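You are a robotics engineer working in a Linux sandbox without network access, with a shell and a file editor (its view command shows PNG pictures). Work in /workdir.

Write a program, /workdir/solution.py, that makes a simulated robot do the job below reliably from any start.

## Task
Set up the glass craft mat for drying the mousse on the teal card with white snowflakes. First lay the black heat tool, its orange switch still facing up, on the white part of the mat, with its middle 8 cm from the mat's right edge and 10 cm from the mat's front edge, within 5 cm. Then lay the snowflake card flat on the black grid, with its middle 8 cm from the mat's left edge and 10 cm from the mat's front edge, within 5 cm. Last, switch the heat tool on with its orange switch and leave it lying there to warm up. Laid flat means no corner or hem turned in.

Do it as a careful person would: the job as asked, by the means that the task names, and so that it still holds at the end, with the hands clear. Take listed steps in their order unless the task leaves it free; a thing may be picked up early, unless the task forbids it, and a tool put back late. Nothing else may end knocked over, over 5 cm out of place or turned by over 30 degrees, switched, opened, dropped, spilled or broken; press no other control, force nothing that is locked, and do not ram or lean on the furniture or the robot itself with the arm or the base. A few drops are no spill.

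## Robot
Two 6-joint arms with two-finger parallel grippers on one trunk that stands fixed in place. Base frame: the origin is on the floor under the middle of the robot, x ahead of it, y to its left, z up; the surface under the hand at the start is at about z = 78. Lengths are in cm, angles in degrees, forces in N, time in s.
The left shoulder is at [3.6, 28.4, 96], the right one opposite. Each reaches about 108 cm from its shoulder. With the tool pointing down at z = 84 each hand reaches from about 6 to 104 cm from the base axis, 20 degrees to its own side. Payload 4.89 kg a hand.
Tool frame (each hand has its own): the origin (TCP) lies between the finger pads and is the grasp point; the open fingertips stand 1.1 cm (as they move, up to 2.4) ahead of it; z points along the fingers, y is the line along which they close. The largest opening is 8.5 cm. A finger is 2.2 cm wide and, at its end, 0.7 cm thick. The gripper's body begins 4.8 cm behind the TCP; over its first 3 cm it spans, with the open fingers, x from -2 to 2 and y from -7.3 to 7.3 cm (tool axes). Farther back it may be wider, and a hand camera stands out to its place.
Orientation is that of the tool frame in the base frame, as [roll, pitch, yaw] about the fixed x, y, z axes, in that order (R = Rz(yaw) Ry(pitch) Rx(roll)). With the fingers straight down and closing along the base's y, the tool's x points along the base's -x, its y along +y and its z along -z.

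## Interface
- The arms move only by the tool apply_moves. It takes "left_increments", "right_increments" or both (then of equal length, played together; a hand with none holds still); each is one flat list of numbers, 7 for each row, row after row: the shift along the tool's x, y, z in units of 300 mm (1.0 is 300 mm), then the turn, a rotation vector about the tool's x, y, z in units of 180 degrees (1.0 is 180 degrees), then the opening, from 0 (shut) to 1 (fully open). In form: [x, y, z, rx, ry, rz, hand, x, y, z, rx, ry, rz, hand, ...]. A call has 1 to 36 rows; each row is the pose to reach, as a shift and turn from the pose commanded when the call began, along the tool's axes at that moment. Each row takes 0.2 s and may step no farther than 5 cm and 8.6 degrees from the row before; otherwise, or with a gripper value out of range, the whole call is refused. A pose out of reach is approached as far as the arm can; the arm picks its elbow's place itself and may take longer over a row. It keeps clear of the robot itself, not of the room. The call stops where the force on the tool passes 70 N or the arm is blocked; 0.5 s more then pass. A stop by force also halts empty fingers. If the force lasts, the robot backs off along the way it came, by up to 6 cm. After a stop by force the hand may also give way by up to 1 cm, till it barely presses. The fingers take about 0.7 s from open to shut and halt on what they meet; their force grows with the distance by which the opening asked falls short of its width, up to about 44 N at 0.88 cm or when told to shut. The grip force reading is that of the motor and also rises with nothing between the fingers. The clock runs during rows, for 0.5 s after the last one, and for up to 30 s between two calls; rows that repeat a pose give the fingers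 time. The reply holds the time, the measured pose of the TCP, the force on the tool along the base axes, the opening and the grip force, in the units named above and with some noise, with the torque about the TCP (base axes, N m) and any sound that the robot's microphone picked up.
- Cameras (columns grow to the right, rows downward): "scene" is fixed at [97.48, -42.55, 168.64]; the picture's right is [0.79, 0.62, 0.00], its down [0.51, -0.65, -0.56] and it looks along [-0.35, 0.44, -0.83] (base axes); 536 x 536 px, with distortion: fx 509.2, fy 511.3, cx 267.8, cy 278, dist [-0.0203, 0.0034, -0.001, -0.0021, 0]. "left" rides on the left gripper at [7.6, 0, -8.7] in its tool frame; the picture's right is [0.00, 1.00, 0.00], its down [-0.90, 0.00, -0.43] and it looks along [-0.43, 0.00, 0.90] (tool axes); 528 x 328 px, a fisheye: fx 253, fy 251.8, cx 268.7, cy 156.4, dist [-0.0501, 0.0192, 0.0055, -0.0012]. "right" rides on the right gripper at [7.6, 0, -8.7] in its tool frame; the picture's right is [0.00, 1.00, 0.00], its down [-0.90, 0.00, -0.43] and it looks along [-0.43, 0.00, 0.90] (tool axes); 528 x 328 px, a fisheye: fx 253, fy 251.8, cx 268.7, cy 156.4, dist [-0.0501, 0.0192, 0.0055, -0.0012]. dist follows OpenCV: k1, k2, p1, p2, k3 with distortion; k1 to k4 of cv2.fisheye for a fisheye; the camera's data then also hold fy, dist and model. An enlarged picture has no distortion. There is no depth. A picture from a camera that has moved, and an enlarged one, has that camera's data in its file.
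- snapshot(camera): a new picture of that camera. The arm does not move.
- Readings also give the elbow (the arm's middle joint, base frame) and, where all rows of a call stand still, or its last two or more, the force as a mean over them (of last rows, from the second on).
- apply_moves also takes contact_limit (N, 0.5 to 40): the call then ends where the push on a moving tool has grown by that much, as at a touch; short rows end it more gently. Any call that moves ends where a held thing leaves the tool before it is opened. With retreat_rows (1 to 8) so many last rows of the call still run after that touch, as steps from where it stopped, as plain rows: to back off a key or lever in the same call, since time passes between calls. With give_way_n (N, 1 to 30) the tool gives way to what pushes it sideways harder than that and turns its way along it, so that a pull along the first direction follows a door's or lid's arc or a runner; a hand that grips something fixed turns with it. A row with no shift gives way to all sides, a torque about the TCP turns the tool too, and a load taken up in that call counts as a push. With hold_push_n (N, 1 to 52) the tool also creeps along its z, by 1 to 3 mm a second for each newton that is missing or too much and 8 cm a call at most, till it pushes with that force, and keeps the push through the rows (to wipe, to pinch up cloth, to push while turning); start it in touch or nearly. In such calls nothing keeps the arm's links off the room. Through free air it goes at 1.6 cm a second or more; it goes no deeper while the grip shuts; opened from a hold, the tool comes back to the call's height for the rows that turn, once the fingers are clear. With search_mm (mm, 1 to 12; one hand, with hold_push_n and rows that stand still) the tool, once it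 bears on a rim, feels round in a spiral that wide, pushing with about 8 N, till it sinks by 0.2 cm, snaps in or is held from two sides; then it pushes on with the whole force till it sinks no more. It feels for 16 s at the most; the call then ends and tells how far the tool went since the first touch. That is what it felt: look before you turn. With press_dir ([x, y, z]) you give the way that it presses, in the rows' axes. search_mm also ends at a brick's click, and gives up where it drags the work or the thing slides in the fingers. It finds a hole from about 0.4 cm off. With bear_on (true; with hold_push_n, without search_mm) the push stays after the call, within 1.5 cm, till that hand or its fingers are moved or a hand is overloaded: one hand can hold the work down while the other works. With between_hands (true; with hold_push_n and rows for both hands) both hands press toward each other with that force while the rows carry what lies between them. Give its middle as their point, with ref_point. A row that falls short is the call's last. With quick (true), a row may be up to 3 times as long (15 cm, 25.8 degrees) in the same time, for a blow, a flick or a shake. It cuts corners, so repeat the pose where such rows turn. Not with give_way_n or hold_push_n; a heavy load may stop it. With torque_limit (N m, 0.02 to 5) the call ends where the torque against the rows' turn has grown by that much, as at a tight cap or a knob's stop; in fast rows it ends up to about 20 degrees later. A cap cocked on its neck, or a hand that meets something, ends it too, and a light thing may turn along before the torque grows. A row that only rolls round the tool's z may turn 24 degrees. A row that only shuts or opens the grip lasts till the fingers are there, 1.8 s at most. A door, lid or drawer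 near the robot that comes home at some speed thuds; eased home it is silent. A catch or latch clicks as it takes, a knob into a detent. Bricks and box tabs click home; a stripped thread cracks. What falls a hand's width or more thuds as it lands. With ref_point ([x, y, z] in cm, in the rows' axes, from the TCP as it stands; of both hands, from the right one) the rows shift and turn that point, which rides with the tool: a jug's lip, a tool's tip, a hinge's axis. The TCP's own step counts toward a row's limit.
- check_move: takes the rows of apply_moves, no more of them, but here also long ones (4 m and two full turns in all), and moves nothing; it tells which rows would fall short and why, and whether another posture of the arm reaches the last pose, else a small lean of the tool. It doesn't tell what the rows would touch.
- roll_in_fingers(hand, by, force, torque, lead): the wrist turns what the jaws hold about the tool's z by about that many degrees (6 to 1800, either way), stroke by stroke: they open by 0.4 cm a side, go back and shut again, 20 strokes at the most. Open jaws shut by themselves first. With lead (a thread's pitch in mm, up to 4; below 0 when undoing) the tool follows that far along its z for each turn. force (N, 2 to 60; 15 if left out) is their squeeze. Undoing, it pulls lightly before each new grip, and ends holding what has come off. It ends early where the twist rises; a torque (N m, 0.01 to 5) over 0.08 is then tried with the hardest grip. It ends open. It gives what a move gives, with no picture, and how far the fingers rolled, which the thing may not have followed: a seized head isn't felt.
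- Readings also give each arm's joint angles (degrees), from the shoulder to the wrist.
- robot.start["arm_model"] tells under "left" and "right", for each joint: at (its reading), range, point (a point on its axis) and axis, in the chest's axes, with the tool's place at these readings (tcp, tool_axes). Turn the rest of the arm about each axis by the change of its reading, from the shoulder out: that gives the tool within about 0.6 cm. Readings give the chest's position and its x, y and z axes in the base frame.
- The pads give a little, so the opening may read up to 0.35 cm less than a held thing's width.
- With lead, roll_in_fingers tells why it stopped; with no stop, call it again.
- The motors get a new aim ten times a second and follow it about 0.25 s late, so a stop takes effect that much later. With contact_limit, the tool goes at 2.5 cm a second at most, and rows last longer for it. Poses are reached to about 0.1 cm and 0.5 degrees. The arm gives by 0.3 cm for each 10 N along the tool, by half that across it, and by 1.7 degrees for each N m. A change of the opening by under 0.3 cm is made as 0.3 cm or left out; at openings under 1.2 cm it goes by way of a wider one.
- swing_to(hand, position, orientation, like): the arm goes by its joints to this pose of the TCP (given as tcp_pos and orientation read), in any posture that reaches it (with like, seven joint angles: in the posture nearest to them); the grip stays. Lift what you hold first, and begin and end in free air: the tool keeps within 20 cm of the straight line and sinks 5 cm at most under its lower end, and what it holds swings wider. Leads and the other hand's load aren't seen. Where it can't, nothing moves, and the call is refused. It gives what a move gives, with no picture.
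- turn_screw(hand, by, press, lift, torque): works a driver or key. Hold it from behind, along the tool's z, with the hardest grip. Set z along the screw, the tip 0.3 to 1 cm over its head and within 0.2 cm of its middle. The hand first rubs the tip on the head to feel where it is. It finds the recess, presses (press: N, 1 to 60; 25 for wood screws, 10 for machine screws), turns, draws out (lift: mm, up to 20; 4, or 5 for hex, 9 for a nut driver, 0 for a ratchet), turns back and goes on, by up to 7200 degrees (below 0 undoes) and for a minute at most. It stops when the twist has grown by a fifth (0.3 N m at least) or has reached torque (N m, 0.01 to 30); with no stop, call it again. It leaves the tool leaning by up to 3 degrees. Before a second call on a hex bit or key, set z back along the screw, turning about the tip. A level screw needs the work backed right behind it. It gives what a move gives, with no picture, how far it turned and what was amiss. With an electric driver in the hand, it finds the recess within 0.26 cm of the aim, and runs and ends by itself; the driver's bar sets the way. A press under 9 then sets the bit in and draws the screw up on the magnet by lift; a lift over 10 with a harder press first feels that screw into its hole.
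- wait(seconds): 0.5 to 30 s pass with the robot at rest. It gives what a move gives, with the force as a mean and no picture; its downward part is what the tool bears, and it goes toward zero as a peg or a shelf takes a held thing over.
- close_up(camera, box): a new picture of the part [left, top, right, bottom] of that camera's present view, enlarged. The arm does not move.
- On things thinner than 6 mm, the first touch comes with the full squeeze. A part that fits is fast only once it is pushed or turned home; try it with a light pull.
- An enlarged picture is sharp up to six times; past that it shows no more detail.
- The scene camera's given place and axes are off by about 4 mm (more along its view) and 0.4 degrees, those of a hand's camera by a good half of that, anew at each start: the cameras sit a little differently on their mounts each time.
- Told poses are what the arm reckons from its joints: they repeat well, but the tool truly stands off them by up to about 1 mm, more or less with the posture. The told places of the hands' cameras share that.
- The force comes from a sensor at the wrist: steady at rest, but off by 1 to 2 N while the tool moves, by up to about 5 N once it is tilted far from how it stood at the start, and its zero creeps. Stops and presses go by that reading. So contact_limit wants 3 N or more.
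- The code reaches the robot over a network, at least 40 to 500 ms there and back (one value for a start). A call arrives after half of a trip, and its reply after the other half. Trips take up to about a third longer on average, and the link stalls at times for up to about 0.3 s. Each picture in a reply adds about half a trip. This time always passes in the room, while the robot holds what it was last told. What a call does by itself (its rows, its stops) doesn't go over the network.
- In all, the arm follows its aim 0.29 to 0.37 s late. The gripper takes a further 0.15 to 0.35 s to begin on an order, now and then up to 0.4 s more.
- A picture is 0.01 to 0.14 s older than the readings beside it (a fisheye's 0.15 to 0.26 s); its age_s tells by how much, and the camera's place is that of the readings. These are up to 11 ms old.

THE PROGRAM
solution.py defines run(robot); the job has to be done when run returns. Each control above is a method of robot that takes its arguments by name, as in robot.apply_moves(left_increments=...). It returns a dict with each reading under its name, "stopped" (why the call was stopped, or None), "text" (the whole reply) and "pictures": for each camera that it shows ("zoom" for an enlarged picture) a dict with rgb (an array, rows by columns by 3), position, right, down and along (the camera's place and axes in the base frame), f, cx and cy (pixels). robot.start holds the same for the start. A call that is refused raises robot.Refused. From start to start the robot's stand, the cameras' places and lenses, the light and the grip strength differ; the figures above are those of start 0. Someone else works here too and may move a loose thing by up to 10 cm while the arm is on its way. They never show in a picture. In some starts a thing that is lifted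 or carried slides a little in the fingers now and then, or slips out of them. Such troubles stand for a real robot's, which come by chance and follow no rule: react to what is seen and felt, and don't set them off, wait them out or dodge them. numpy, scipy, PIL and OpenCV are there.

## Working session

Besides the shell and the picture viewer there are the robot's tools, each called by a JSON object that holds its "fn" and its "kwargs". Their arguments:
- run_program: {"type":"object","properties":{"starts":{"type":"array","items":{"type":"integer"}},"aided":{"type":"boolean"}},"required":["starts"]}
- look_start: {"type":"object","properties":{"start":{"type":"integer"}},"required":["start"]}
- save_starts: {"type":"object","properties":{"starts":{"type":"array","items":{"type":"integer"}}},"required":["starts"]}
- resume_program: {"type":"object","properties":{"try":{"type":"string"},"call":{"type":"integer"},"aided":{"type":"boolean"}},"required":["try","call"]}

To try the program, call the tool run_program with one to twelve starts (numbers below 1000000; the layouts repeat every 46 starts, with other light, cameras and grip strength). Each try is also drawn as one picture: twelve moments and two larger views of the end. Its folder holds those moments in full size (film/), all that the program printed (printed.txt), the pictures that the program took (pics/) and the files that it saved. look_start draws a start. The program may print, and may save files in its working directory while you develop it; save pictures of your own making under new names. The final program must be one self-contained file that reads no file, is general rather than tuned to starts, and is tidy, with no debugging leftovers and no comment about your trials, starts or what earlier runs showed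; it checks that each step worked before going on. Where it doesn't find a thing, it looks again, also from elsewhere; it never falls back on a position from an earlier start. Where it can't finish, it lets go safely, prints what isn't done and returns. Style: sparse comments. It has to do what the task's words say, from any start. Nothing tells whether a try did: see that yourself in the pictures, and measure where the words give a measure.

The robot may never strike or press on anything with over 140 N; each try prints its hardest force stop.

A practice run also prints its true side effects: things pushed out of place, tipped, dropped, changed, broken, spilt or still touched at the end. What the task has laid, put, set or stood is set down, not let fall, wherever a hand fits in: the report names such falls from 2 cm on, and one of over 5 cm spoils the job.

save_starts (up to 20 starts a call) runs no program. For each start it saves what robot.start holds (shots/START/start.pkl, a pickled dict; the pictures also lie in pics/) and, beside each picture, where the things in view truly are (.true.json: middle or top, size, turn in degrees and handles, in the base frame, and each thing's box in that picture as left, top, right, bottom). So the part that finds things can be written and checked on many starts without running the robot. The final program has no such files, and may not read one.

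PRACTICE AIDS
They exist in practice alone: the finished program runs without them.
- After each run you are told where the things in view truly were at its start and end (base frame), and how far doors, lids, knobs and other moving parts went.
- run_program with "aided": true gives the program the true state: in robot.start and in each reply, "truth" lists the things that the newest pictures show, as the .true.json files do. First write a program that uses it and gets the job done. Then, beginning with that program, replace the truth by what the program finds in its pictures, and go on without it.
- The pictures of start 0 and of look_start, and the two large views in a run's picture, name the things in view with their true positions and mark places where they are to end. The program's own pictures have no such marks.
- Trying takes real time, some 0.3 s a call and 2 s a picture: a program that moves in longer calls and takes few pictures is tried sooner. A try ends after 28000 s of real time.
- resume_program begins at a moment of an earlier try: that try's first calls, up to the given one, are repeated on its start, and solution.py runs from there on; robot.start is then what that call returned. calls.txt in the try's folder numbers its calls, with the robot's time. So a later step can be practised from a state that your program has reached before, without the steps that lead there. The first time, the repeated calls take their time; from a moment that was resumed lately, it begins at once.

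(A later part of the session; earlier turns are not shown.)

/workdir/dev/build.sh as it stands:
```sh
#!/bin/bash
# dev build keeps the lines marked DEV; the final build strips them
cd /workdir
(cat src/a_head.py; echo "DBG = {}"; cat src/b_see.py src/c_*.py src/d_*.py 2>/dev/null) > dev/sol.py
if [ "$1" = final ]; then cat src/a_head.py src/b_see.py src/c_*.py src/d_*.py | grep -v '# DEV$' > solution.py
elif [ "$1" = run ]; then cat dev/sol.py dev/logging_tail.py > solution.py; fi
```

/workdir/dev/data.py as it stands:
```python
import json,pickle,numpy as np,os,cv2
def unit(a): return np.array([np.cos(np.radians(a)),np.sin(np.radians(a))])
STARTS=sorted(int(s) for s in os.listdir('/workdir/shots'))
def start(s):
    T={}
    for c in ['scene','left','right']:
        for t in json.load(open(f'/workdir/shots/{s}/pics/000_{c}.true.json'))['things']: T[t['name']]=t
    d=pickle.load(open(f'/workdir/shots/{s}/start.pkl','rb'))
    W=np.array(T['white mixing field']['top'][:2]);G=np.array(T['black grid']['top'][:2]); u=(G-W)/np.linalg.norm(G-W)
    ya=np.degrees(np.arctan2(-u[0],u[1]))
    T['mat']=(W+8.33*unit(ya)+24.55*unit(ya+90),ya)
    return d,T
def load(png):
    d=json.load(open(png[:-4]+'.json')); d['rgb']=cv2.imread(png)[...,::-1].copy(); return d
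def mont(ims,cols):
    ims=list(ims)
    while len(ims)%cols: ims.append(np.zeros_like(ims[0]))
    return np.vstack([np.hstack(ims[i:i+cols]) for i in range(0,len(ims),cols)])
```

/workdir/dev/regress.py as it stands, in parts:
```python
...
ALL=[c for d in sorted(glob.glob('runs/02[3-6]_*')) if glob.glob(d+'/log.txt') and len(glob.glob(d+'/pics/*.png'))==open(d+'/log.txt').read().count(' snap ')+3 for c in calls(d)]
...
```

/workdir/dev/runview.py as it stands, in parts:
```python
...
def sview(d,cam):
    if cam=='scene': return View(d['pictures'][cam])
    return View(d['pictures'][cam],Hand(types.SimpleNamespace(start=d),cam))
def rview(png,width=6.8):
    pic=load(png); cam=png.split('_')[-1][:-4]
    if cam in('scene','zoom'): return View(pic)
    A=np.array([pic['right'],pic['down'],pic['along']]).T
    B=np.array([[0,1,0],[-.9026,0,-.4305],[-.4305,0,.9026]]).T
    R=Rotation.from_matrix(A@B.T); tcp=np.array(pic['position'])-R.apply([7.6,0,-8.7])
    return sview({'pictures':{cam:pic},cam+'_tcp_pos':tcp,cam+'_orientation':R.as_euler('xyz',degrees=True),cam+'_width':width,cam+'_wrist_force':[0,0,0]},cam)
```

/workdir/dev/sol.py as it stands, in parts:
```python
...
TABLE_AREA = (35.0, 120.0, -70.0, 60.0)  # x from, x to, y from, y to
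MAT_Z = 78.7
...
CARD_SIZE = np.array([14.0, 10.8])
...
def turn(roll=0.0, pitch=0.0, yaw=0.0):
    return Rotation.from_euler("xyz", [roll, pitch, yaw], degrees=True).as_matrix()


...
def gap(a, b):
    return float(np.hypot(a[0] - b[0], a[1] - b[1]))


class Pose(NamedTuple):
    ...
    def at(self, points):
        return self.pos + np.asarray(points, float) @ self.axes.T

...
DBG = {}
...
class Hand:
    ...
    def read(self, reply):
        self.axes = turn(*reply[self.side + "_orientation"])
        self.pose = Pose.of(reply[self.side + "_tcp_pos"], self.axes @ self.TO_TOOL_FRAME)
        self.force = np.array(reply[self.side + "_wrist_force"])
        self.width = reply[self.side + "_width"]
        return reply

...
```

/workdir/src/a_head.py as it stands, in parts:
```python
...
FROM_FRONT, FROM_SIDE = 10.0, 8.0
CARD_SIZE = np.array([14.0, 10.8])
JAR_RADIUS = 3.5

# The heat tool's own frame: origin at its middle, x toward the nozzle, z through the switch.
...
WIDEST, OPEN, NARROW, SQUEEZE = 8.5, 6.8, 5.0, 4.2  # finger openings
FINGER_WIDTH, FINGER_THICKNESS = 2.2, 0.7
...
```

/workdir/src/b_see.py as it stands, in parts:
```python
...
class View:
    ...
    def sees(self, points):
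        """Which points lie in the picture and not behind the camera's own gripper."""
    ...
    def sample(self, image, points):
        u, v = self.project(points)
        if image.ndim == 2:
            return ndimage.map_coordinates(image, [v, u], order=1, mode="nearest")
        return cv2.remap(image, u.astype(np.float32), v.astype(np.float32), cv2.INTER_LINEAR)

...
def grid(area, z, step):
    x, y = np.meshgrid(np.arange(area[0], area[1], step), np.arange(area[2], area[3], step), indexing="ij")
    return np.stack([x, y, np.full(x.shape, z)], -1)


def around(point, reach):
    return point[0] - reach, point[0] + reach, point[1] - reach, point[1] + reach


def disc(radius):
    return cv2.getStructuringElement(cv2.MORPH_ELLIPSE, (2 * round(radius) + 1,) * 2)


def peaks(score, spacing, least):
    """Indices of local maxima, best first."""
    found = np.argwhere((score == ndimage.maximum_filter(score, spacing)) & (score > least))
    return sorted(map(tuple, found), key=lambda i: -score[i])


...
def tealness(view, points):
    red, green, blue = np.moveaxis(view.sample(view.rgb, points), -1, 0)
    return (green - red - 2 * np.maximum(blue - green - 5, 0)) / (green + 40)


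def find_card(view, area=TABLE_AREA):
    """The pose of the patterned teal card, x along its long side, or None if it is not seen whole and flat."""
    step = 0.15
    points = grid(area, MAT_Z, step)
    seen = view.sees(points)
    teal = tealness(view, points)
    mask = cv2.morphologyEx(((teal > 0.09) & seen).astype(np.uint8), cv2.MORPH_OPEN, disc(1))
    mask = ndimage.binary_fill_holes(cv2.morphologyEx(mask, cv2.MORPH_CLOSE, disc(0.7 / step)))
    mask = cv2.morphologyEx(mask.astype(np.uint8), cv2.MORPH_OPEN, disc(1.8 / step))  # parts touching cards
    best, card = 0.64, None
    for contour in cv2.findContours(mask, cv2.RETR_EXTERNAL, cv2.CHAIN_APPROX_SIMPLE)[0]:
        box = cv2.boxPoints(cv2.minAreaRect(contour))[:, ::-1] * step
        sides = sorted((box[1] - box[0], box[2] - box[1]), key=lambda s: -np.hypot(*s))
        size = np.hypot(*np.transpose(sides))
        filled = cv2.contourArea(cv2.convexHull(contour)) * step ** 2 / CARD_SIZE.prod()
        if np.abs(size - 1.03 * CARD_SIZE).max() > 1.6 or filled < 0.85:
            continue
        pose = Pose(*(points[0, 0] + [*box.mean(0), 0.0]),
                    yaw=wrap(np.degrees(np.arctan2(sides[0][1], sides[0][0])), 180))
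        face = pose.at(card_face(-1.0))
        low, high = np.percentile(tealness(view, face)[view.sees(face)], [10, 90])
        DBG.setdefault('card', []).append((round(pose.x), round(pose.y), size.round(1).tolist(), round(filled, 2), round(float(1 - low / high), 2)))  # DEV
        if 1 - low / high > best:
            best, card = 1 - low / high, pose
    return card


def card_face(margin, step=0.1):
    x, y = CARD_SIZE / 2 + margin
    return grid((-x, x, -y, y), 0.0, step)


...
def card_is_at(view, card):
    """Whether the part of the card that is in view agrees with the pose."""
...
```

```bash
cd /workdir && dev/build.sh final && cat dev/runview.py dev/mk.sh dev/exp_tail.py; ls runs/028_start13/pics | tail -30; ls runs | tail -20
```

```text
import sys,time,glob,json,types; sys.path.insert(0,'dev')
from sol import *
from data import *
def sview(d,cam):
    if cam=='scene': return View(d['pictures'][cam])
    return View(d['pictures'][cam],Hand(types.SimpleNamespace(start=d),cam))
def rview(png,width=6.8):
    pic=load(png); cam=png.split('_')[-1][:-4]
    if cam in('scene','zoom'): return View(pic)
    A=np.array([pic['right'],pic['down'],pic['along']]).T
    B=np.array([[0,1,0],[-.9026,0,-.4305],[-.4305,0,.9026]]).T
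    R=Rotation.from_matrix(A@B.T); tcp=np.array(pic['position'])-R.apply([7.6,0,-8.7])
    return sview({'pictures':{cam:pic},cam+'_tcp_pos':tcp,cam+'_orientation':R.as_euler('xyz',degrees=True),cam+'_width':width,cam+'_wrist_force':[0,0,0]},cam)
mk () 
{ 
    ( cat dev/sol.py;
    sed '/^_run = run/,$d' dev/logging_tail.py;
    python - "$1" <<'EOF'
import sys
print(open('/workdir/dev/exp_tail.py').read().replace('EXP',sys.argv[1]))
EOF
 ) > solution.py
}

def run(robot):
    raw=robot
    robot=_Spy(robot)
    robot.start=raw.wait(seconds=0.5) if 'left_tcp_pos' not in raw.start else raw.start
    h=Hand(robot,'left')
    def tell(tag=''):
        r=raw.snapshot(camera='left')
        t=[t for t in r.get('truth',[]) if t['name']=='teal snowflake card']
        for e in t:
            c=np.array(e['own_corners']); d=c[1]-c[0]
            print(tag,np.round(h.pose,2)[:3],h.force,h.width,e['centre'],'yaw',round(np.degrees(np.arctan2(d[1],d[0])),1),c[:,2])
    EXP
094_right.json
094_right.png
097_right.json
097_right.png
100_left.json
100_left.png
103_left.json
103_left.png
106_left.json
106_left.png
111_left.json
111_left.png
114_left.json
114_left.png
120_left.json
120_left.png
122_left.json
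122_left.png
124_left.json
124_left.png
126_left.json
126_left.png
129_left.json
129_left.png
131_left.json
131_left.png
133_left.json
133_left.png
135_scene.json
135_scene.png
026_start43
026_start44
026_start45
026_start46
026_start47
026_start48
028_start0
028_start13
028_start14
028_start16
028_start2
028_start22
029_start13
030_start13
031_start13
032_start0
032_start1
032_start13
032_start17
033_start13
```

```bash
cd /workdir && cat > /tmp/m.py <<'EOF'
import sys; sys.path.insert(0,'dev')
from runview import *
tiles=[]
for n in ('114_left','120_left','124_left','129_left','131_left','135_scene'):
    v=rview(f'runs/028_start13/pics/{n}.png')
    step=.15
    points=grid(around((72,22),20),MAT_Z,step)
    seen=v.sees(points); teal=tealness(v,points)
    rgb=np.clip(v.sample(v.rgb,points),0,255).astype(np.uint8)
    m0 = cv2.morphologyEx(((teal > 0.09) & seen).astype(np.uint8), cv2.MORPH_OPEN, disc(1))
    m1 = ndimage.binary_fill_holes(cv2.morphologyEx(m0, cv2.MORPH_CLOSE, disc(0.7 / step)))
    m2 = cv2.morphologyEx(m1.astype(np.uint8), cv2.MORPH_OPEN, disc(1.8 / step))
    m=np.dstack([m0*255,m1*255,m2*255]).astype(np.uint8)
    tiles.append(np.vstack([rgb[::-1,::-1],m[::-1,::-1]]))
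cv2.imwrite('/tmp/m.png',np.hstack(tiles)[...,::-1])
EOF
python /tmp/m.py
```

```text
(no output)
```

View /tmp/m.png

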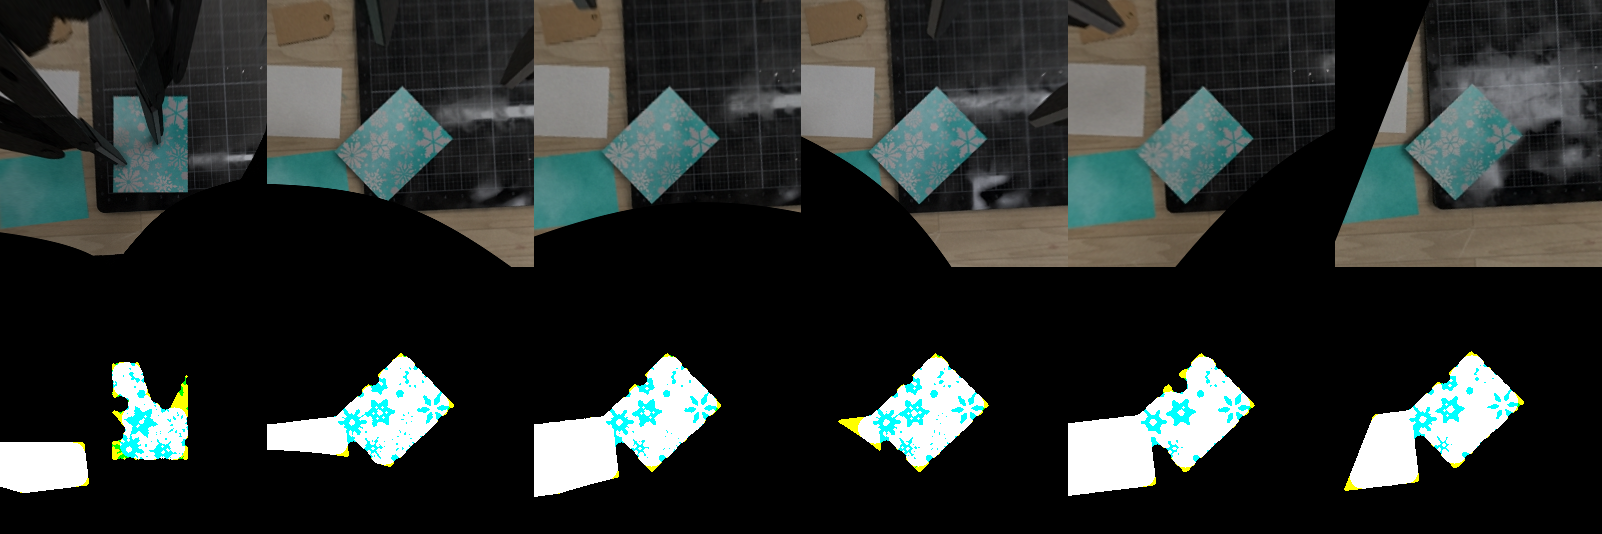

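```bash
cd /workdir && python - <<'EOF'
p='src/b_see.py'
s=open(p).read()
old=s[s.index("    mask = cv2.morphologyEx(mask.astype(np.uint8), cv2.MORPH_OPEN, disc(1.8 / step))"):s.index("        sides = sorted(")]
new='''    cores, count = ndimage.label(ndimage.distance_transform_edt(mask, step) > 2.8)  # parts cards that touch
    best, card = 0.64, None
    for core in range(1, count + 1):
        part = mask & (ndimage.distance_transform_edt(cores != core, step) < 4.2)
        hull = cv2.convexHull(np.argwhere(part).astype(np.float32) * step)
        box = cv2.boxPoints(cv2.minAreaRect(hull))
'''
s=s.replace(old,new).replace("filled = cv2.contourArea(cv2.convexHull(contour)) * step ** 2 / CARD_SIZE.prod()","filled = cv2.contourArea(hull) / CARD_SIZE.prod()")
open(p,'w').write(s)
EOF
dev/build.sh; cat dev/regress.py; cat > /tmp/m2.py <<'EOF'
import sys; sys.path.insert(0,'dev')
from runview import *
for n in ('114_left','120_left','122_left','124_left','126_left','129_left','131_left','133_left','135_scene'):
    v=rview(f'runs/028_start13/pics/{n}.png'); DBG.clear(); t=time.process_time()
    c=find_card(v,around((78,0),40))
    print(n,c and np.round(c,1),DBG,round(time.process_time()-t,2))
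EOF
python /tmp/m2.py; python dev/regress.py find_card sol | tail -20
```

```text
"""Replays the vision calls of dev runs on their saved pictures, with the old and the new code, with an extra cast."""
import sys,glob,re,ast; sys.path.insert(0,'dev')
import numpy as np, types, importlib
from multiprocessing import Pool
from scipy.spatial.transform import Rotation
from data import load
import cv2; cv2.setNumThreads(1)
def rview(M,png,width,gain):
    pic=load(png); cam=png.split('_')[-1][:-4]
    pic['rgb']=np.clip((pic['rgb']+14.0)*gain-14,0,255).round()*(pic['rgb'].max(2,keepdims=True)>3)
    A=np.array([pic['right'],pic['down'],pic['along']]).T
    B=np.array([[0,1,0],[-.9026,0,-.4305],[-.4305,0,.9026]]).T
    R=Rotation.from_matrix(A@B.T); tcp=np.array(pic['position'])-R.apply([7.6,0,-8.7])
    d={cam+'_tcp_pos':tcp,cam+'_orientation':R.as_euler('xyz',degrees=True),cam+'_width':width,cam+'_wrist_force':[0,0,0]}
    return M.View(pic,M.Hand(types.SimpleNamespace(start=d),cam))
def calls(d):
    pics=[p for p in sorted(glob.glob(d+'/pics/*.png')) if '/000_' not in p]
    i=-1; w={'L':8.5,'R':8.5}; out=[]
    for l in open(d+'/log.txt'):
        t=l.split()
        if t[1]=='snap': i+=1; cam=t[2]
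        elif t[1] in 'LR': w[t[1]]=float(l.split(' w ')[1].split()[0])
        elif t[0]=='#' and i>=0: out.append((t[1],pics[i],w.get(cam[0].upper()),l.strip()))
    return out
def job(a):
    mod,kind,png,w,line,gain=a
    M=importlib.import_module(mod); M.DBG.clear()
    v=rview(M,png,w,np.array(gain))
    if kind=='find_card':
        p=M.find_card(v); return png,p and tuple(p),M.DBG.get('card')
    if kind=='find_tool':
        p=M.find_tool(v); 
        lit=p and (M.lamp_lit(v,p),M.DBG['lamp'])
        return png,p and tuple(p),M.DBG.get('tool'),lit
ALL=[c for d in sorted(glob.glob('runs/02[3-6]_*')) if glob.glob(d+'/log.txt') and len(glob.glob(d+'/pics/*.png'))==open(d+'/log.txt').read().count(' snap ')+3 for c in calls(d)]
if __name__=='__main__':
    kind=sys.argv[1]
    with Pool() as P:
        for gain in ((1,1,1),(0.93,1,1.05)):
            for mod in sys.argv[2:]:
                R=P.map(job,[(mod,*c,gain) for c in ALL if c[0]==kind])
                miss=[r[0][5:].replace('/pics','') for r in R if r[1] is None]
                if kind=='find_card':
                    b=np.array([[*e[2],e[3],e[4]] for r in R if r[1] for e in [max(r[2],key=lambda e:e[4])]])
                    o=[e[4] for r in R if r[1] for e in sorted(r[2],key=lambda e:e[4])[:-1]]
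                    print(gain,mod,len(R),'miss',len(miss),miss[:3],'min',b.min(0),'max',b.max(0),'others',max(o or [0]))
                else:
                    b=np.array([r[2][:2] for r in R if r[1]]); on=[r[3][1][0] for r in R if r[1] and r[3][0]]; off=[r[3][1][0] for r in R if r[1] and not r[3][0]]
                    print(gain,mod,len(R),'miss',len(miss),miss[:3],'min',b.min(0).round(3),'lit',len(on),min(on),max(off))
114_left None {} 0.07
120_left None {} 0.06
122_left None {} 0.06
124_left None {} 0.06
126_left [ 70.4  23.1  78.7   0.    0.  -46.3] {'card': [(70, 23, [14.399999618530273, 11.699999809265137], np.float64(1.04), 0.81)]} 0.06
129_left None {} 0.06
131_left [ 64.5  33.8  78.7   0.    0.  -83.3] {'card': [(65, 34, [13.800000190734863, 11.699999809265137], np.float64(0.91), 0.86)]} 0.07
133_left [ 64.1  34.   78.7   0.    0.  -83.7] {'card': [(64, 34, [13.199999809265137, 11.800000190734863], np.float64(0.88), 0.79)]} 0.06
135_scene None {} 0.05
(1, 1, 1) sol 86 miss 0 [] min [14.10000038 10.89999962  1.01        0.76      ] max [15.30000019 11.69999981  1.15        0.91      ] others 0.33
(0.93, 1, 1.05) sol 86 miss 0 [] min [14.10000038 10.89999962  1.01        0.76      ] max [15.30000019 11.69999981  1.15        0.91      ] others 0.33
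```

```bash
cd /workdir && python - <<'EOF'
p='src/b_see.py'
s=open(p).read()
old=s[s.index("def find_card("):s.index("def card_face(")]
new='''def teal_mask(view, points, step):
    """Teal, with the snowflakes filled in."""
    mask = cv2.morphologyEx((tealness(view, points) > 0.09).astype(np.uint8), cv2.MORPH_OPEN, disc(1))
    return ndimage.binary_fill_holes(cv2.morphologyEx(mask, cv2.MORPH_CLOSE, disc(1.0 / step)))


def past_card_edge(spots):
    return (np.abs(spots[..., :2]) - CARD_SIZE / 2).max(-1)


def find_card(view, area=TABLE_AREA):
    """The pose of the patterned teal card, x along its long side, or None if it is not seen whole and flat."""
    step = 0.2
    points = grid(area, MAT_Z, step)
    cue = ((teal_mask(view, points, step) - 0.5) * view.sees(points)).astype(np.float32)
    offsets, yaws, scores = grid(around((0.0, 0.0), 11.0), 0.0, step), np.arange(-90.0, 90.0, 2.0), []
    for yaw in yaws:
        past = past_card_edge(offsets @ turn(yaw=yaw)) - 0.1
        kernel = (-past * np.exp(-2 * past ** 2)).astype(np.float32)
        scores.append(cv2.filter2D(cue, -1, 2 * kernel / np.abs(kernel).sum(), borderType=cv2.BORDER_CONSTANT))
    scores = np.dstack(scores)
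    for index in peaks(scores.max(2), round(8 / step), 0.4):
        card = Pose(*points[index], yaw=yaws[scores[index].argmax()])
        low, high = np.percentile(tealness(view, card.at(card_face(-1.0))), [10, 90])
        DBG.setdefault('card', []).append((round(card.x), round(card.y), [round(float(scores[index].max()), 2), float(card_is_at(view, card))], round(float(DBG['card_at'][1]), 2), round(float(1 - low / high), 2)))  # DEV
        if low < 0.36 * high and card_is_at(view, card):
            return card
    return None


'''
s=s.replace(old,new)
open(p,'w').write(s)
EOF
dev/build.sh; python /tmp/m2.py; python dev/regress.py find_card sol | tail -20
cat > /tmp/cmp.py <<'EOF'
import sys; sys.path.insert(0,'dev')
from regress import *
if __name__=='__main__':
  with Pool() as P:
    C=[c for c in ALL if c[0]=='find_card']
    A=P.map(job,[('sol',*c,(1,1,1)) for c in C]); B=P.map(job,[('sol_v1',*c,(1,1,1)) for c in C])
  d=np.array([np.subtract(a[1],b[1]) for a,b in zip(A,B) if a[1] and b[1]]); d[:,5]=(d[:,5]+90)%180-90
  print(len(d),d.mean(0).round(2),d.std(0).round(2),np.abs(d).max(0).round(2))
EOF
python /tmp/cmp.py
```

```text
114_left [70.4 19.4 78.7  0.   0.   0. ] {'card': [(70, 19, [0.63, 1.0], 1.0, 0.98)], 'card_at': (2308, np.float64(0.9982668977469671), np.float64(0.0))} 0.58
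120_left [ 70.4  22.8  78.7   0.    0.  -46. ] {'card': [(70, 23, [0.76, 1.0], 1.0, 0.91)], 'card_at': (2961, np.float64(1.0), np.float64(0.10119386014781126))} 0.55
122_left [ 70.2  23.   78.7   0.    0.  -46. ] {'card': [(70, 23, [0.77, 1.0], 1.0, 0.85)], 'card_at': (2961, np.float64(1.0), np.float64(0.10137544574630668))} 0.55
124_left [ 70.4  22.8  78.7   0.    0.  -46. ] {'card': [(70, 23, [0.77, 1.0], 1.0, 0.87)], 'card_at': (2961, np.float64(1.0), np.float64(0.10130718954248366))} 0.52
126_left [ 70.4  23.   78.7   0.    0.  -46. ] {'card': [(70, 23, [0.69, 1.0], 1.0, 0.81)], 'card_at': (2957, np.float64(1.0), np.float64(0.0))} 0.54
129_left [ 70.2  22.8  78.7   0.    0.  -46. ] {'card': [(70, 23, [0.81, 1.0], 1.0, 0.9)], 'card_at': (2961, np.float64(1.0), np.float64(0.09016811003565971))} 0.52
131_left [ 70.2  23.   78.7   0.    0.  -46. ] {'card': [(70, 23, [0.77, 1.0], 1.0, 0.86)], 'card_at': (2961, np.float64(1.0), np.float64(0.10697911360163016))} 0.52
133_left [ 70.4  22.8  78.7   0.    0.  -46. ] {'card': [(70, 23, [0.72, 1.0], 1.0, 0.78)], 'card_at': (2915, np.float64(1.0), np.float64(0.10469722693831353))} 0.52
135_scene [ 70.6  22.6  78.7   0.    0.  -46. ] {'card': [(71, 23, [0.85, 1.0], 1.0, 0.84)], 'card_at': (2961, np.float64(1.0), np.float64(0.09220580743759552))} 0.55
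(1, 1, 1) sol 86 miss 0 [] min [0.83 1.   1.   0.76] max [0.96 1.   1.   0.91] others 0.33
(0.93, 1, 1.05) sol 86 miss 0 [] min [0.83 1.   1.   0.76] max [0.95 1.   1.   0.91] others 0.33
86 [ 0.01  0.04  0.    0.    0.   -0.05] [0.07 0.08 0.   0.   0.   0.65] [0.19 0.21 0.   0.   0.   1.58]
```

```bash
cd /workdir && python - <<'EOF'
p='src/b_see.py'
s=open(p).read()
old=s[s.index("def teal_mask("):]
new='''def teal_mask(view, points):
    """Teal, with the snowflakes filled in."""
    mask = cv2.morphologyEx((tealness(view, points) > 0.09).astype(np.uint8), cv2.MORPH_OPEN, disc(1))
    return ndimage.binary_fill_holes(cv2.morphologyEx(mask, cv2.MORPH_CLOSE, disc(1.0 / CARD_STEP)))


def card_face(margin, step=CARD_STEP):
    x, y = CARD_SIZE / 2 + margin
    return grid((-x, x, -y, y), 0.0, step)


def past_card_edge(spots):
    return (np.abs(spots[..., :2]) - CARD_SIZE / 2).max(-1)


def card_is_at(view, card):
    """Whether the part of the card that is in view agrees with the pose."""
    spots = card_face(3.0)
    seen, teal, past = view.sees(card.at(spots)), teal_mask(view, card.at(spots)), past_card_edge(spots)
    on, off = teal[seen & (past < -0.7)], teal[seen & (past > 0.7) & (past < 2.0)]
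    DBG['card_at'] = (on.size, on.mean() if on.size else 0, off.mean() if off.size else 0)  # DEV
    return on.size > 100 and on.mean() > 0.8 and off.sum() <= 0.15 * off.size


def shows_snowflakes(view, card):
    face = card.at(card_face(-1.0))
    teal = view.sees(face) & teal_mask(view, face)
    DBG.setdefault('card', []).append((round(card.x), round(card.y), [0, 0], round(teal.mean(), 2), 0))  # DEV
    if teal.mean() < 0.7:
        return False
    low, high = np.percentile(tealness(view, face)[teal], [10, 90])
    DBG['card'][-1] = (*DBG['card'][-1][:-1], round(float(1 - low / high), 2))  # DEV
    return low < 0.42 * high


def find_card(view, area=TABLE_AREA):
    """The pose of the patterned teal card as it lies flat, x along its long side, or None."""
    points = grid(area, MAT_Z, CARD_STEP)
    cue = ((2.0 * teal_mask(view, points) - 1) * view.sees(points)).astype(np.float32)
    offsets = grid(around((0.0, 0.0), 11.0), 0.0, CARD_STEP)
    yaws, scores = np.arange(-90.0, 90.0, 2.0), []
    for yaw in yaws:
        past = past_card_edge(offsets @ turn(yaw=yaw))
        kernel = (-past * np.exp(-2 * past ** 2)).astype(np.float32)
        scores.append(cv2.filter2D(cue, -1, kernel / np.abs(kernel).sum(), borderType=cv2.BORDER_CONSTANT))
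    scores = np.dstack(scores)
    DBG['card_scores'] = [round(float(scores[i].max()), 2) for i in peaks(scores.max(2), 40, 0.3)]  # DEV
    cards = (Pose(*points[i], yaw=yaws[scores[i].argmax()]) for i in peaks(scores.max(2), 40, 0.5))
    return next((card for card in cards if shows_snowflakes(view, card)), None)


def bare_spot(view, card, yaw, near):
    """A point on the card, close to the given one, about which both fingertips meet little mousse."""
    step = 0.1
    face = card.at(card_face(-1.6, step))
    teal = tealness(view, face)
    bare = ndimage.gaussian_filter(teal / np.maximum(ndimage.maximum_filter(teal, round(2.5 / step)), 0.05), 3)
    tip = (turn(yaw=yaw - card.yaw) @ (0.0, (NARROW + FINGER_THICKNESS) / 2, 0.0))[:2] / step
    merit = np.minimum(*(ndimage.shift(bare, side * tip, order=1, cval=-1.0) for side in (-1, 1)))
    merit -= 0.02 * ((face - near) ** 2).sum(-1)
    return face[np.unravel_index(merit.argmax(), merit.shape)]


'''
s=s.replace(old,new)
open(p,'w').write(s)
p='src/a_head.py'
s=open(p).read()
s=s.replace("CARD_SIZE = np.array([14.0, 10.8])\n","CARD_SIZE = np.array([14.0, 10.8])\nCARD_STEP = 0.2  # spacing of the points at which the card is looked at\n")
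open(p,'w').write(s)
EOF
dev/build.sh; python /tmp/m2.py; python dev/regress.py find_card sol | tail -20; python /tmp/cmp.py; cat dev/data.py; ls dev; ls shots | wc -l; cat dev/logging_tail.py; grep card_is_at runs/026_start44/log.txt
```

```text
114_left [70.4 19.4 78.7  0.   0.   0. ] {'card_scores': [0.61, 0.38], 'card': [(70, 19, [0, 0], np.float64(0.76), 0.96)]} 0.68
120_left [ 70.4  22.8  78.7   0.    0.  -46. ] {'card_scores': [0.74], 'card': [(70, 23, [0, 0], np.float64(1.0), 0.91)]} 0.62
122_left [ 70.4  22.8  78.7   0.    0.  -46. ] {'card_scores': [0.71, 0.37, 0.31], 'card': [(70, 23, [0, 0], np.float64(1.0), 0.86)]} 0.62
124_left [ 70.4  22.8  78.7   0.    0.  -46. ] {'card_scores': [0.72, 0.32], 'card': [(70, 23, [0, 0], np.float64(1.0), 0.87)]} 0.63
126_left [ 70.4  22.8  78.7   0.    0.  -48. ] {'card_scores': [0.67], 'card': [(70, 23, [0, 0], np.float64(1.0), 0.82)]} 0.66
129_left [ 70.2  22.8  78.7   0.    0.  -46. ] {'card_scores': [0.76, 0.34], 'card': [(70, 23, [0, 0], np.float64(1.0), 0.9)]} 0.62
131_left [ 70.2  22.8  78.7   0.    0.  -46. ] {'card_scores': [0.73, 0.51, 0.5, 0.5, 0.31], 'card': [(70, 23, [0, 0], np.float64(1.0), 0.87)]} 0.62
133_left [ 70.2  22.8  78.7   0.    0.  -48. ] {'card_scores': [0.67, 0.49], 'card': [(70, 23, [0, 0], np.float64(0.99), 0.78)]} 0.62
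135_scene [ 70.6  22.6  78.7   0.    0.  -46. ] {'card_scores': [0.82, 0.44, 0.33], 'card': [(71, 23, [0, 0], np.float64(1.0), 0.84)]} 0.63
(1, 1, 1) sol 86 miss 0 [] min [0.   0.   0.98 0.76] max [0.   0.   1.   0.92] others 0.33
(0.93, 1, 1.05) sol 86 miss 0 [] min [0.   0.   0.98 0.76] max [0.   0.   1.   0.92] others 0.33
86 [ 0.02  0.04  0.    0.    0.   -0.09] [0.09 0.09 0.   0.   0.   0.69] [0.24 0.26 0.   0.   0.   1.68]
import json,pickle,numpy as np,os,cv2
def unit(a): return np.array([np.cos(np.radians(a)),np.sin(np.radians(a))])
STARTS=sorted(int(s) for s in os.listdir('/workdir/shots'))
def start(s):
    T={}
    for c in ['scene','left','right']:
        for t in json.load(open(f'/workdir/shots/{s}/pics/000_{c}.true.json'))['things']: T[t['name']]=t
    d=pickle.load(open(f'/workdir/shots/{s}/start.pkl','rb'))
    W=np.array(T['white mixing field']['top'][:2]);G=np.array(T['black grid']['top'][:2]); u=(G-W)/np.linalg.norm(G-W)
    ya=np.degrees(np.arctan2(-u[0],u[1]))
    T['mat']=(W+8.33*unit(ya)+24.55*unit(ya+90),ya)
    return d,T
def load(png):
    d=json.load(open(png[:-4]+'.json')); d['rgb']=cv2.imread(png)[...,::-1].copy(); return d
def mont(ims,cols):
    ims=list(ims)
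    while len(ims)%cols: ims.append(np.zeros_like(ims[0]))
    return np.vstack([np.hstack(ims[i:i+cols]) for i in range(0,len(ims),cols)])
a.png
build.sh
cling_tail.py
data.py
digest.py
disturb_tail.py
exp_tail.py
final_v1.py
g.py
logging_tail.py
m0.png
m1.png
m2.png
mk.sh
mont.py
rb.py
regress.py
runview.py
show.py
sol.py
sol_v1.py
t1.py
t2.py
t3.py
t4.py
t5.py
t6.py
t7.py
t8.py
t9.py
view0.py
96


# ======== development logging only ========
def _log(*a):
    open('log.txt', 'a').write(' '.join(str(x) for x in a) + '\n')


def _r(x, n=2):
    if x is None or isinstance(x, (bool, np.bool_, str)): return x
    if isinstance(x, (list, tuple, np.ndarray)): return [_r(e, n) for e in x]
    return round(float(x), n)


_TRUTH = {}
def _wrap_fn(name, key):
    f = globals()[name]
    def g(*a, **k):
        DBG.pop(key, None)
        out = f(*a, **k)
        t = {'find_tool': 'heat tool', 'ring_offset': 'heat tool', 'find_card': 'teal snowflake card', 'card_is_at': 'teal snowflake card'}.get(name)
        _log('   #', name, _r(out), _r(DBG.get(key)), _TRUTH.get(t, ''))
        return out
    globals()[name] = g
for _n, _k in [('find_mat', 'mat'), ('find_tool', 'tool'), ('ring_offset', '-'), ('lamp_lit', 'lamp'), ('find_jars', 'jars'),
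               ('find_card', 'card'), ('card_is_at', 'card_at'), ('bare_spot', '-')]:
    _wrap_fn(_n, _k)


class _Spy:
    def __init__(s, robot):
        s.r = robot; s.start = robot.start; s.Refused = robot.Refused; s.n = 0
    def apply_moves(s, **k):
        r = s.r.apply_moves(**k); s.n += 1
        h = 'left' if 'left_increments' in k else 'right'
        rows = k.pop(h + '_increments'); k.pop('press_dir', None)
        _log(s.n, h[0].upper(), len(rows) // 7, r[h + '_tcp_pos'], r[h + '_orientation'], 'F', r[h + '_wrist_force'], 'w', r[h + '_width'], r[h + '_gripper_force'], k or '',
             ('STOP ' + r['stopped'][:80]) if r['stopped'] else '', r.get('heard') or '', 't', r['time_s'])
        return r
    def snapshot(s, camera):
        r = s.r.snapshot(camera=camera); s.n += 1
        _TRUTH.clear()
        for t in r.get('truth', []):
            _TRUTH[t['name']] = {k: v for k, v in t.items() if k in ('centre', 'yaw', 'tilt')}
        _log(s.n, 'snap', camera)
        return r


_run = run
def run(robot):
    _run(_Spy(robot))
   # card_is_at True [2150.0, 1.0, 0.0] 
   # card_is_at True [2009.0, 1.0, 0.0] 
   # card_is_at True [2001.0, 1.0, 0.0] 
   # card_is_at True [2961.0, 0.97, 0.0] 
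```

```bash
cd /workdir && cat > /tmp/fp.py <<'EOF'
import sys; sys.path.insert(0,'dev')
from runview import *
from multiprocessing import Pool
cv2.setNumThreads(1)
def job(a):
    s,cam=a; d,T=start(s); DBG.clear()
    v=sview(d,cam); c=find_card(v)
    t=T['teal snowflake card']; p=t.get('centre') or t.get('top')
    return s,cam,None if c is None else round(gap(c,p),1),DBG.get('card_scores'),DBG.get('card'),bool(v.sees(np.array([p],float))[0])
if __name__=='__main__':
    with Pool() as P: R=P.map(job,[(s,c) for s in STARTS for c in ('left','right','scene')])
    for cam in ('left','right','scene'):
        r=[x for x in R if x[1]==cam]
        print(cam,len(r),'none',sum(x[2] is None for x in r),'max err',max([x[2] for x in r if x[2] is not None] or [0]))
        for x in r:
            if (x[2] is not None and x[2]>1.5) or (x[2] is None and cam=='left'): print('  ',x)
EOF
nproc; time python /tmp/fp.py | cut -c1-220 | head -60
```

```text
2
left 96 none 70 max err 1.2
   (0, 'left', None, [0.98, 0.58, 0.48], [(70, 38, [0, 0], np.float64(1.0), 0.33), (114, 37, [0, 0], np.float64(1.0), 0.17)], True)
   (2, 'left', None, [0.97, 0.57, 0.47], [(69, 37, [0, 0], np.float64(1.0), 0.32), (113, 40, [0, 0], np.float64(0.99), 0.16)], True)
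   (5, 'left', None, [0.94, 0.63, 0.41], [(68, 26, [0, 0], np.float64(1.0), 0.32), (112, 22, [0, 0], np.float64(1.0), 0.18)], False)
   (6, 'left', None, [0.98, 0.71, 0.44], [(70, 36, [0, 0], np.float64(1.0), 0.32), (113, 39, [0, 0], np.float64(1.0), 0.16)], False)
   (8, 'left', None, [0.55, 0.5, 0.48, 0.4, 0.34], [(72, 29, [0, 0], np.float64(0.42), 0)], True)
   (9, 'left', None, [0.95, 0.5, 0.42], [(64, 33, [0, 0], np.float64(1.0), 0.32), (107, 33, [0, 0], np.float64(0.6), 0)], False)
   (10, 'left', None, [0.65, 0.49, 0.48, 0.39], [(76, 28, [0, 0], np.float64(0.86), 0.31)], True)
   (11, 'left', None, [0.99, 0.57, 0.47], [(73, 28, [0, 0], np.float64(1.0), 0.32), (117, 23, [0, 0], np.float64(1.0), 0.14)], True)
   (13, 'left', None, [0.97, 0.65, 0.45], [(63, 37, [0, 0], np.float64(1.0), 0.32), (109, 39, [0, 0], np.float64(1.0), 0.15)], False)
   (14, 'left', None, [0.48, 0.46, 0.36], None, True)
   (15, 'left', None, [0.96, 0.67, 0.46], [(69, 32, [0, 0], np.float64(1.0), 0.33), (112, 30, [0, 0], np.float64(1.0), 0.16)], False)
   (16, 'left', None, [0.98, 0.64, 0.43], [(65, 41, [0, 0], np.float64(1.0), 0.33), (111, 43, [0, 0], np.float64(1.0), 0.12)], False)
   (17, 'left', None, [1.0, 0.66, 0.49], [(68, 29, [0, 0], np.float64(1.0), 0.32), (112, 24, [0, 0], np.float64(1.0), 0.15)], True)
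   (18, 'left', None, [0.94, 0.49, 0.41, 0.39], [(76, 24, [0, 0], np.float64(1.0), 0.32)], False)
   (19, 'left', None, [0.99, 0.61, 0.5], [(65, 38, [0, 0], np.float64(1.0), 0.31), (110, 40, [0, 0], np.float64(1.0), 0.14)], True)
   (20, 'left', None, [0.85, 0.57, 0.46], [(73, 33, [0, 0], np.float64(0.95), 0.32), (116, 31, [0, 0], np.float64(1.0), 0.16)], True)
   (21, 'left', None, [0.97, 0.67, 0.48], [(66, 33, [0, 0], np.float64(1.0), 0.32), (111, 31, [0, 0], np.float64(1.0), 0.13)], False)
   (22, 'left', None, [0.98, 0.73, 0.33], [(70, 39, [0, 0], np.float64(1.0), 0.33), (113, 43, [0, 0], np.float64(1.0), 0.16)], False)
   (23, 'left', None, [0.89, 0.55, 0.48], [(69, 34, [0, 0], np.float64(1.0), 0.33), (112, 34, [0, 0], np.float64(0.6), 0)], False)
   (25, 'left', None, [0.98, 0.68, 0.56], [(64, 32, [0, 0], np.float64(1.0), 0.32), (109, 33, [0, 0], np.float64(1.0), 0.15), (77, -1, [0, 0], np.float64(0.6), 0)], False)
   (26, 'left', None, [0.82, 0.57, 0.49], [(73, 33, [0, 0], np.float64(0.93), 0.33), (116, 33, [0, 0], np.float64(1.0), 0.18)], True)
   (27, 'left', None, [0.87, 0.4, 0.4], [(71, 30, [0, 0], np.float64(1.0), 0.32)], False)
   (29, 'left', None, [0.98, 0.67, 0.36], [(70, 41, [0, 0], np.float64(1.0), 0.31), (113, 46, [0, 0], np.float64(1.0), 0.15)], False)
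   (30, 'left', None, [0.81, 0.53, 0.5, 0.49], [(70, 28, [0, 0], np.float64(0.97), 0.33), (108, 24, [0, 0], np.float64(0.63), 0)], True)
   (31, 'left', None, [0.96, 0.67, 0.39], [(66, 32, [0, 0], np.float64(1.0), 0.33), (109, 32, [0, 0], np.float64(1.0), 0.14)], False)
   (32, 'left', None, [0.51, 0.48, 0.38], [(76, 25, [0, 0], np.float64(0.5), 0)], True)
   (34, 'left', None, [0.97, 0.5, 0.5], [(67, 31, [0, 0], np.float64(1.0), 0.32)], True)
   (35, 'left', None, [0.78, 0.43, 0.37], [(75, 25, [0, 0], np.float64(0.89), 0.32)], False)
   (36, 'left', None, [0.92, 0.58, 0.45], [(72, 30, [0, 0], np.float64(0.99), 0.32), (116, 28, [0, 0], np.float64(1.0), 0.17)], True)
   (37, 'left', None, [1.0, 0.65, 0.47], [(64, 37, [0, 0], np.float64(1.0), 0.32), (109, 39, [0, 0], np.float64(1.0), 0.16)], False)
   (38, 'left', None, [0.98, 0.64, 0.33], [(71, 36, [0, 0], np.float64(1.0), 0.32), (114, 36, [0, 0], np.float64(0.93), 0.34)], False)
   (39, 'left', None, [0.98, 0.67, 0.48], [(63, 41, [0, 0], np.float64(1.0), 0.32), (107, 45, [0, 0], np.float64(1.0), 0.14)], True)
   (40, 'left', None, [0.99, 0.62, 0.43], [(71, 35, [0, 0], np.float64(1.0), 0.32), (115, 36, [0, 0], np.float64(1.0), 0.2)], False)
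   (42, 'left', None, [0.95, 0.65, 0.41], [(67, 39, [0, 0], np.float64(1.0), 0.32), (110, 41, [0, 0], np.float64(1.0), 0.16)], False)
   (44, 'left', None, [0.92, 0.69, 0.46], [(70, 29, [0, 0], np.float64(1.0), 0.33), (113, 24, [0, 0], np.float64(1.0), 0.19)], True)
   (45, 'left', None, [0.98, 0.61, 0.53], [(67, 30, [0, 0], np.float64(1.0), 0.33), (110, 29, [0, 0], np.float64(1.0), 0.15), (79, -4, [0, 0], np.float64(0.57), 0)], False)
   (100, 'left', None, [0.98, 0.59, 0.39], [(73, 29, [0, 0], np.float64(1.0), 0.32), (115, 23, [0, 0], np.float64(1.0), 0.19)], False)
   (102, 'left', None, [0.99, 0.49, 0.4, 0.39], [(76, 28, [0, 0], np.float64(1.0), 0.32)], False)
   (103, 'left', None, [0.79, 0.55, 0.45], [(73, 27, [0, 0], np.float64(0.9), 0.31), (117, 23, [0, 0], np.float64(0.92), 0.19)], False)
   (109, 'left', None, [0.92, 0.65, 0.55], [(68, 28, [0, 0], np.float64(1.0), 0.32), (110, 25, [0, 0], np.float64(0.75), 0.39), (77, -6, [0, 0], np.float64(0.6), 0)], True)
   (110, 'left', None, [0.91, 0.4, 0.37, 0.33], [(77, 24, [0, 0], np.float64(1.0), 0.32)], False)
   (111, 'left', None, [0.99, 0.64, 0.55], [(65, 38, [0, 0], np.float64(1.0), 0.32), (110, 40, [0, 0], np.float64(1.0), 0.14), (79, 5, [0, 0], np.float64(0.59), 0)], False)
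   (112, 'left', None, [0.93, 0.59, 0.38], [(73, 33, [0, 0], np.float64(1.0), 0.32), (116, 31, [0, 0], np.float64(0.82), 0.54)], False)
   (113, 'left', None, [0.98, 0.65, 0.37], [(67, 32, [0, 0], np.float64(1.0), 0.32), (110, 31, [0, 0], np.float64(1.0), 0.15)], False)
   (114, 'left', None, [0.74, 0.51, 0.34], [(69, 39, [0, 0], np.float64(0.76), 0.31), (85, 7, [0, 0], np.float64(0.63), 0)], True)
   (116, 'left', None, [0.99, 0.65, 0.5], [(68, 42, [0, 0], np.float64(1.0), 0.32), (112, 45, [0, 0], np.float64(1.0), 0.16), (82, 10, [0, 0], np.float64(0.65), 0)], True)
   (117, 'left', None, [0.98, 0.68, 0.44], [(65, 33, [0, 0], np.float64(1.0), 0.33), (110, 33, [0, 0], np.float64(1.0), 0.14)], False)
   (118, 'left', None, [0.92, 0.57, 0.39], [(73, 33, [0, 0], np.float64(1.0), 0.32), (116, 33, [0, 0], np.float64(1.0), 0.17)], False)
   (119, 'left', None, [0.88, 0.67, 0.45], [(70, 30, [0, 0], np.float64(0.99), 0.33), (113, 29, [0, 0], np.float64(1.0), 0.17)], False)
   (124, 'left', None, [0.73, 0.49], [(76, 25, [0, 0], np.float64(1.0), 0.35)], True)
   (125, 'left', None, [0.97, 0.67, 0.45], [(65, 36, [0, 0], np.float64(1.0), 0.32), (110, 38, [0, 0], np.float64(1.0), 0.15)], True)
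   (126, 'left', None, [0.97, 0.62, 0.53], [(67, 31, [0, 0], np.float64(1.0), 0.32), (111, 30, [0, 0], np.float64(1.0), 0.18), (78, -2, [0, 0], np.float64(0.65), 0)], False)
   (127, 'left', None, [0.72, 0.45], [(75, 25, [0, 0], np.float64(0.65), 0)], False)
   (128, 'left', None, [0.99, 0.59, 0.39], [(72, 31, [0, 0], np.float64(1.0), 0.32), (115, 28, [0, 0], np.float64(1.0), 0.24)], False)
   (130, 'left', None, [0.82, 0.61, 0.5], [(72, 36, [0, 0], np.float64(0.89), 0.31), (115, 36, [0, 0], np.float64(1.0), 0.28), (85, 3, [0, 0], np.float64(0.63), 0)], False)
   (132, 'left', None, [0.98, 0.62, 0.48], [(71, 35, [0, 0], np.float64(1.0), 0.32), (114, 36, [0, 0], np.float64(1.0), 0.18)], True)
   (133, 'left', None, [0.89, 0.74, 0.41], [(68, 37, [0, 0], np.float64(0.98), 0.33), (112, 38, [0, 0], np.float64(1.0), 0.27)], False)
   (134, 'left', None, [0.98, 0.65, 0.46], [(66, 39, [0, 0], np.float64(1.0), 0.32), (111, 41, [0, 0], np.float64(1.0), 0.13)], False)
   (136, 'left', None, [0.89, 0.63, 0.44], [(70, 29, [0, 0], np.float64(0.99), 0.32), (113, 24, [0, 0], np.float64(0.93), 0.31)], False)
real	2m35.472s
user	4m54.943s
sys	0m12.190s
```

```bash
cd /workdir && python - <<'EOF'
p='src/b_see.py'
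s=open(p).read()
s=s.replace("if teal.mean() < 0.7:","if teal.mean() < 0.9:").replace("low < 0.42 * high","low < 0.38 * high").replace("peaks(scores.max(2), 40, 0.5))","peaks(scores.max(2), 40, 0.55))")
s=s.replace('"""The pose of the patterned teal card as it lies flat, x along its long side, or None."""','"""The pose of the patterned teal card, x along its long side, or None if it is not seen whole and flat."""')
open(p,'w').write(s)
EOF
dev/build.sh run; python /tmp/m2.py | cut -c1-60; sed -i "s/ or (x\[2\] is None and cam=='left')//" /tmp/fp.py; cat >> /tmp/fp.py <<'EOF'
    o=sorted([(e[4],x[0],x[1],e[:2]) for x in R for e in (x[4] or [])[:(None if x[2] is None else -1)]])[-6:]; print(o)
    print(sorted(x[4][-1][4] for x in R if x[2] is not None)[:8])
EOF
python /tmp/fp.py | cut -c1-320 | head -40
```

```text
114_left None {'card_scores': [0.61, 0.38], 'card': [(70, 19
120_left [ 70.4  22.8  78.7   0.    0.  -46. ] {'card_scores
122_left [ 70.4  22.8  78.7   0.    0.  -46. ] {'card_scores
124_left [ 70.4  22.8  78.7   0.    0.  -46. ] {'card_scores
126_left [ 70.4  22.8  78.7   0.    0.  -48. ] {'card_scores
129_left [ 70.2  22.8  78.7   0.    0.  -46. ] {'card_scores
131_left [ 70.2  22.8  78.7   0.    0.  -46. ] {'card_scores
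133_left [ 70.2  22.8  78.7   0.    0.  -48. ] {'card_scores
135_scene [ 70.6  22.6  78.7   0.    0.  -46. ] {'card_score
left 96 none 83 max err 1.0
right 96 none 96 max err 0
scene 96 none 15 max err 1.9
   (30, 'scene', 1.9, [0.91, 0.6, 0.37], [(69, 28, [0, 0], np.float64(1.0), 0.33), (78, -8, [0, 0], np.float64(1.0), 0.79)], True)
   (118, 'scene', 1.8, [0.81, 0.75], [(85, -2, [0, 0], np.float64(0.98), 0.79)], True)
   (138, 'scene', 1.7, [0.82, 0.73, 0.36, 0.3], [(82, 5, [0, 0], np.float64(0.98), 0.81)], True)
[(0.34, 139, 'scene', (64, 36)), (0.34, 148, 'left', (76, 28)), (0.34, 149, 'scene', (74, 27)), (0.35, 124, 'left', (76, 25)), (0.35, 124, 'scene', (78, 26)), (0.55, 122, 'left', (111, 24))]
[0.71, 0.73, 0.73, 0.73, 0.73, 0.73, 0.73, 0.73]
```

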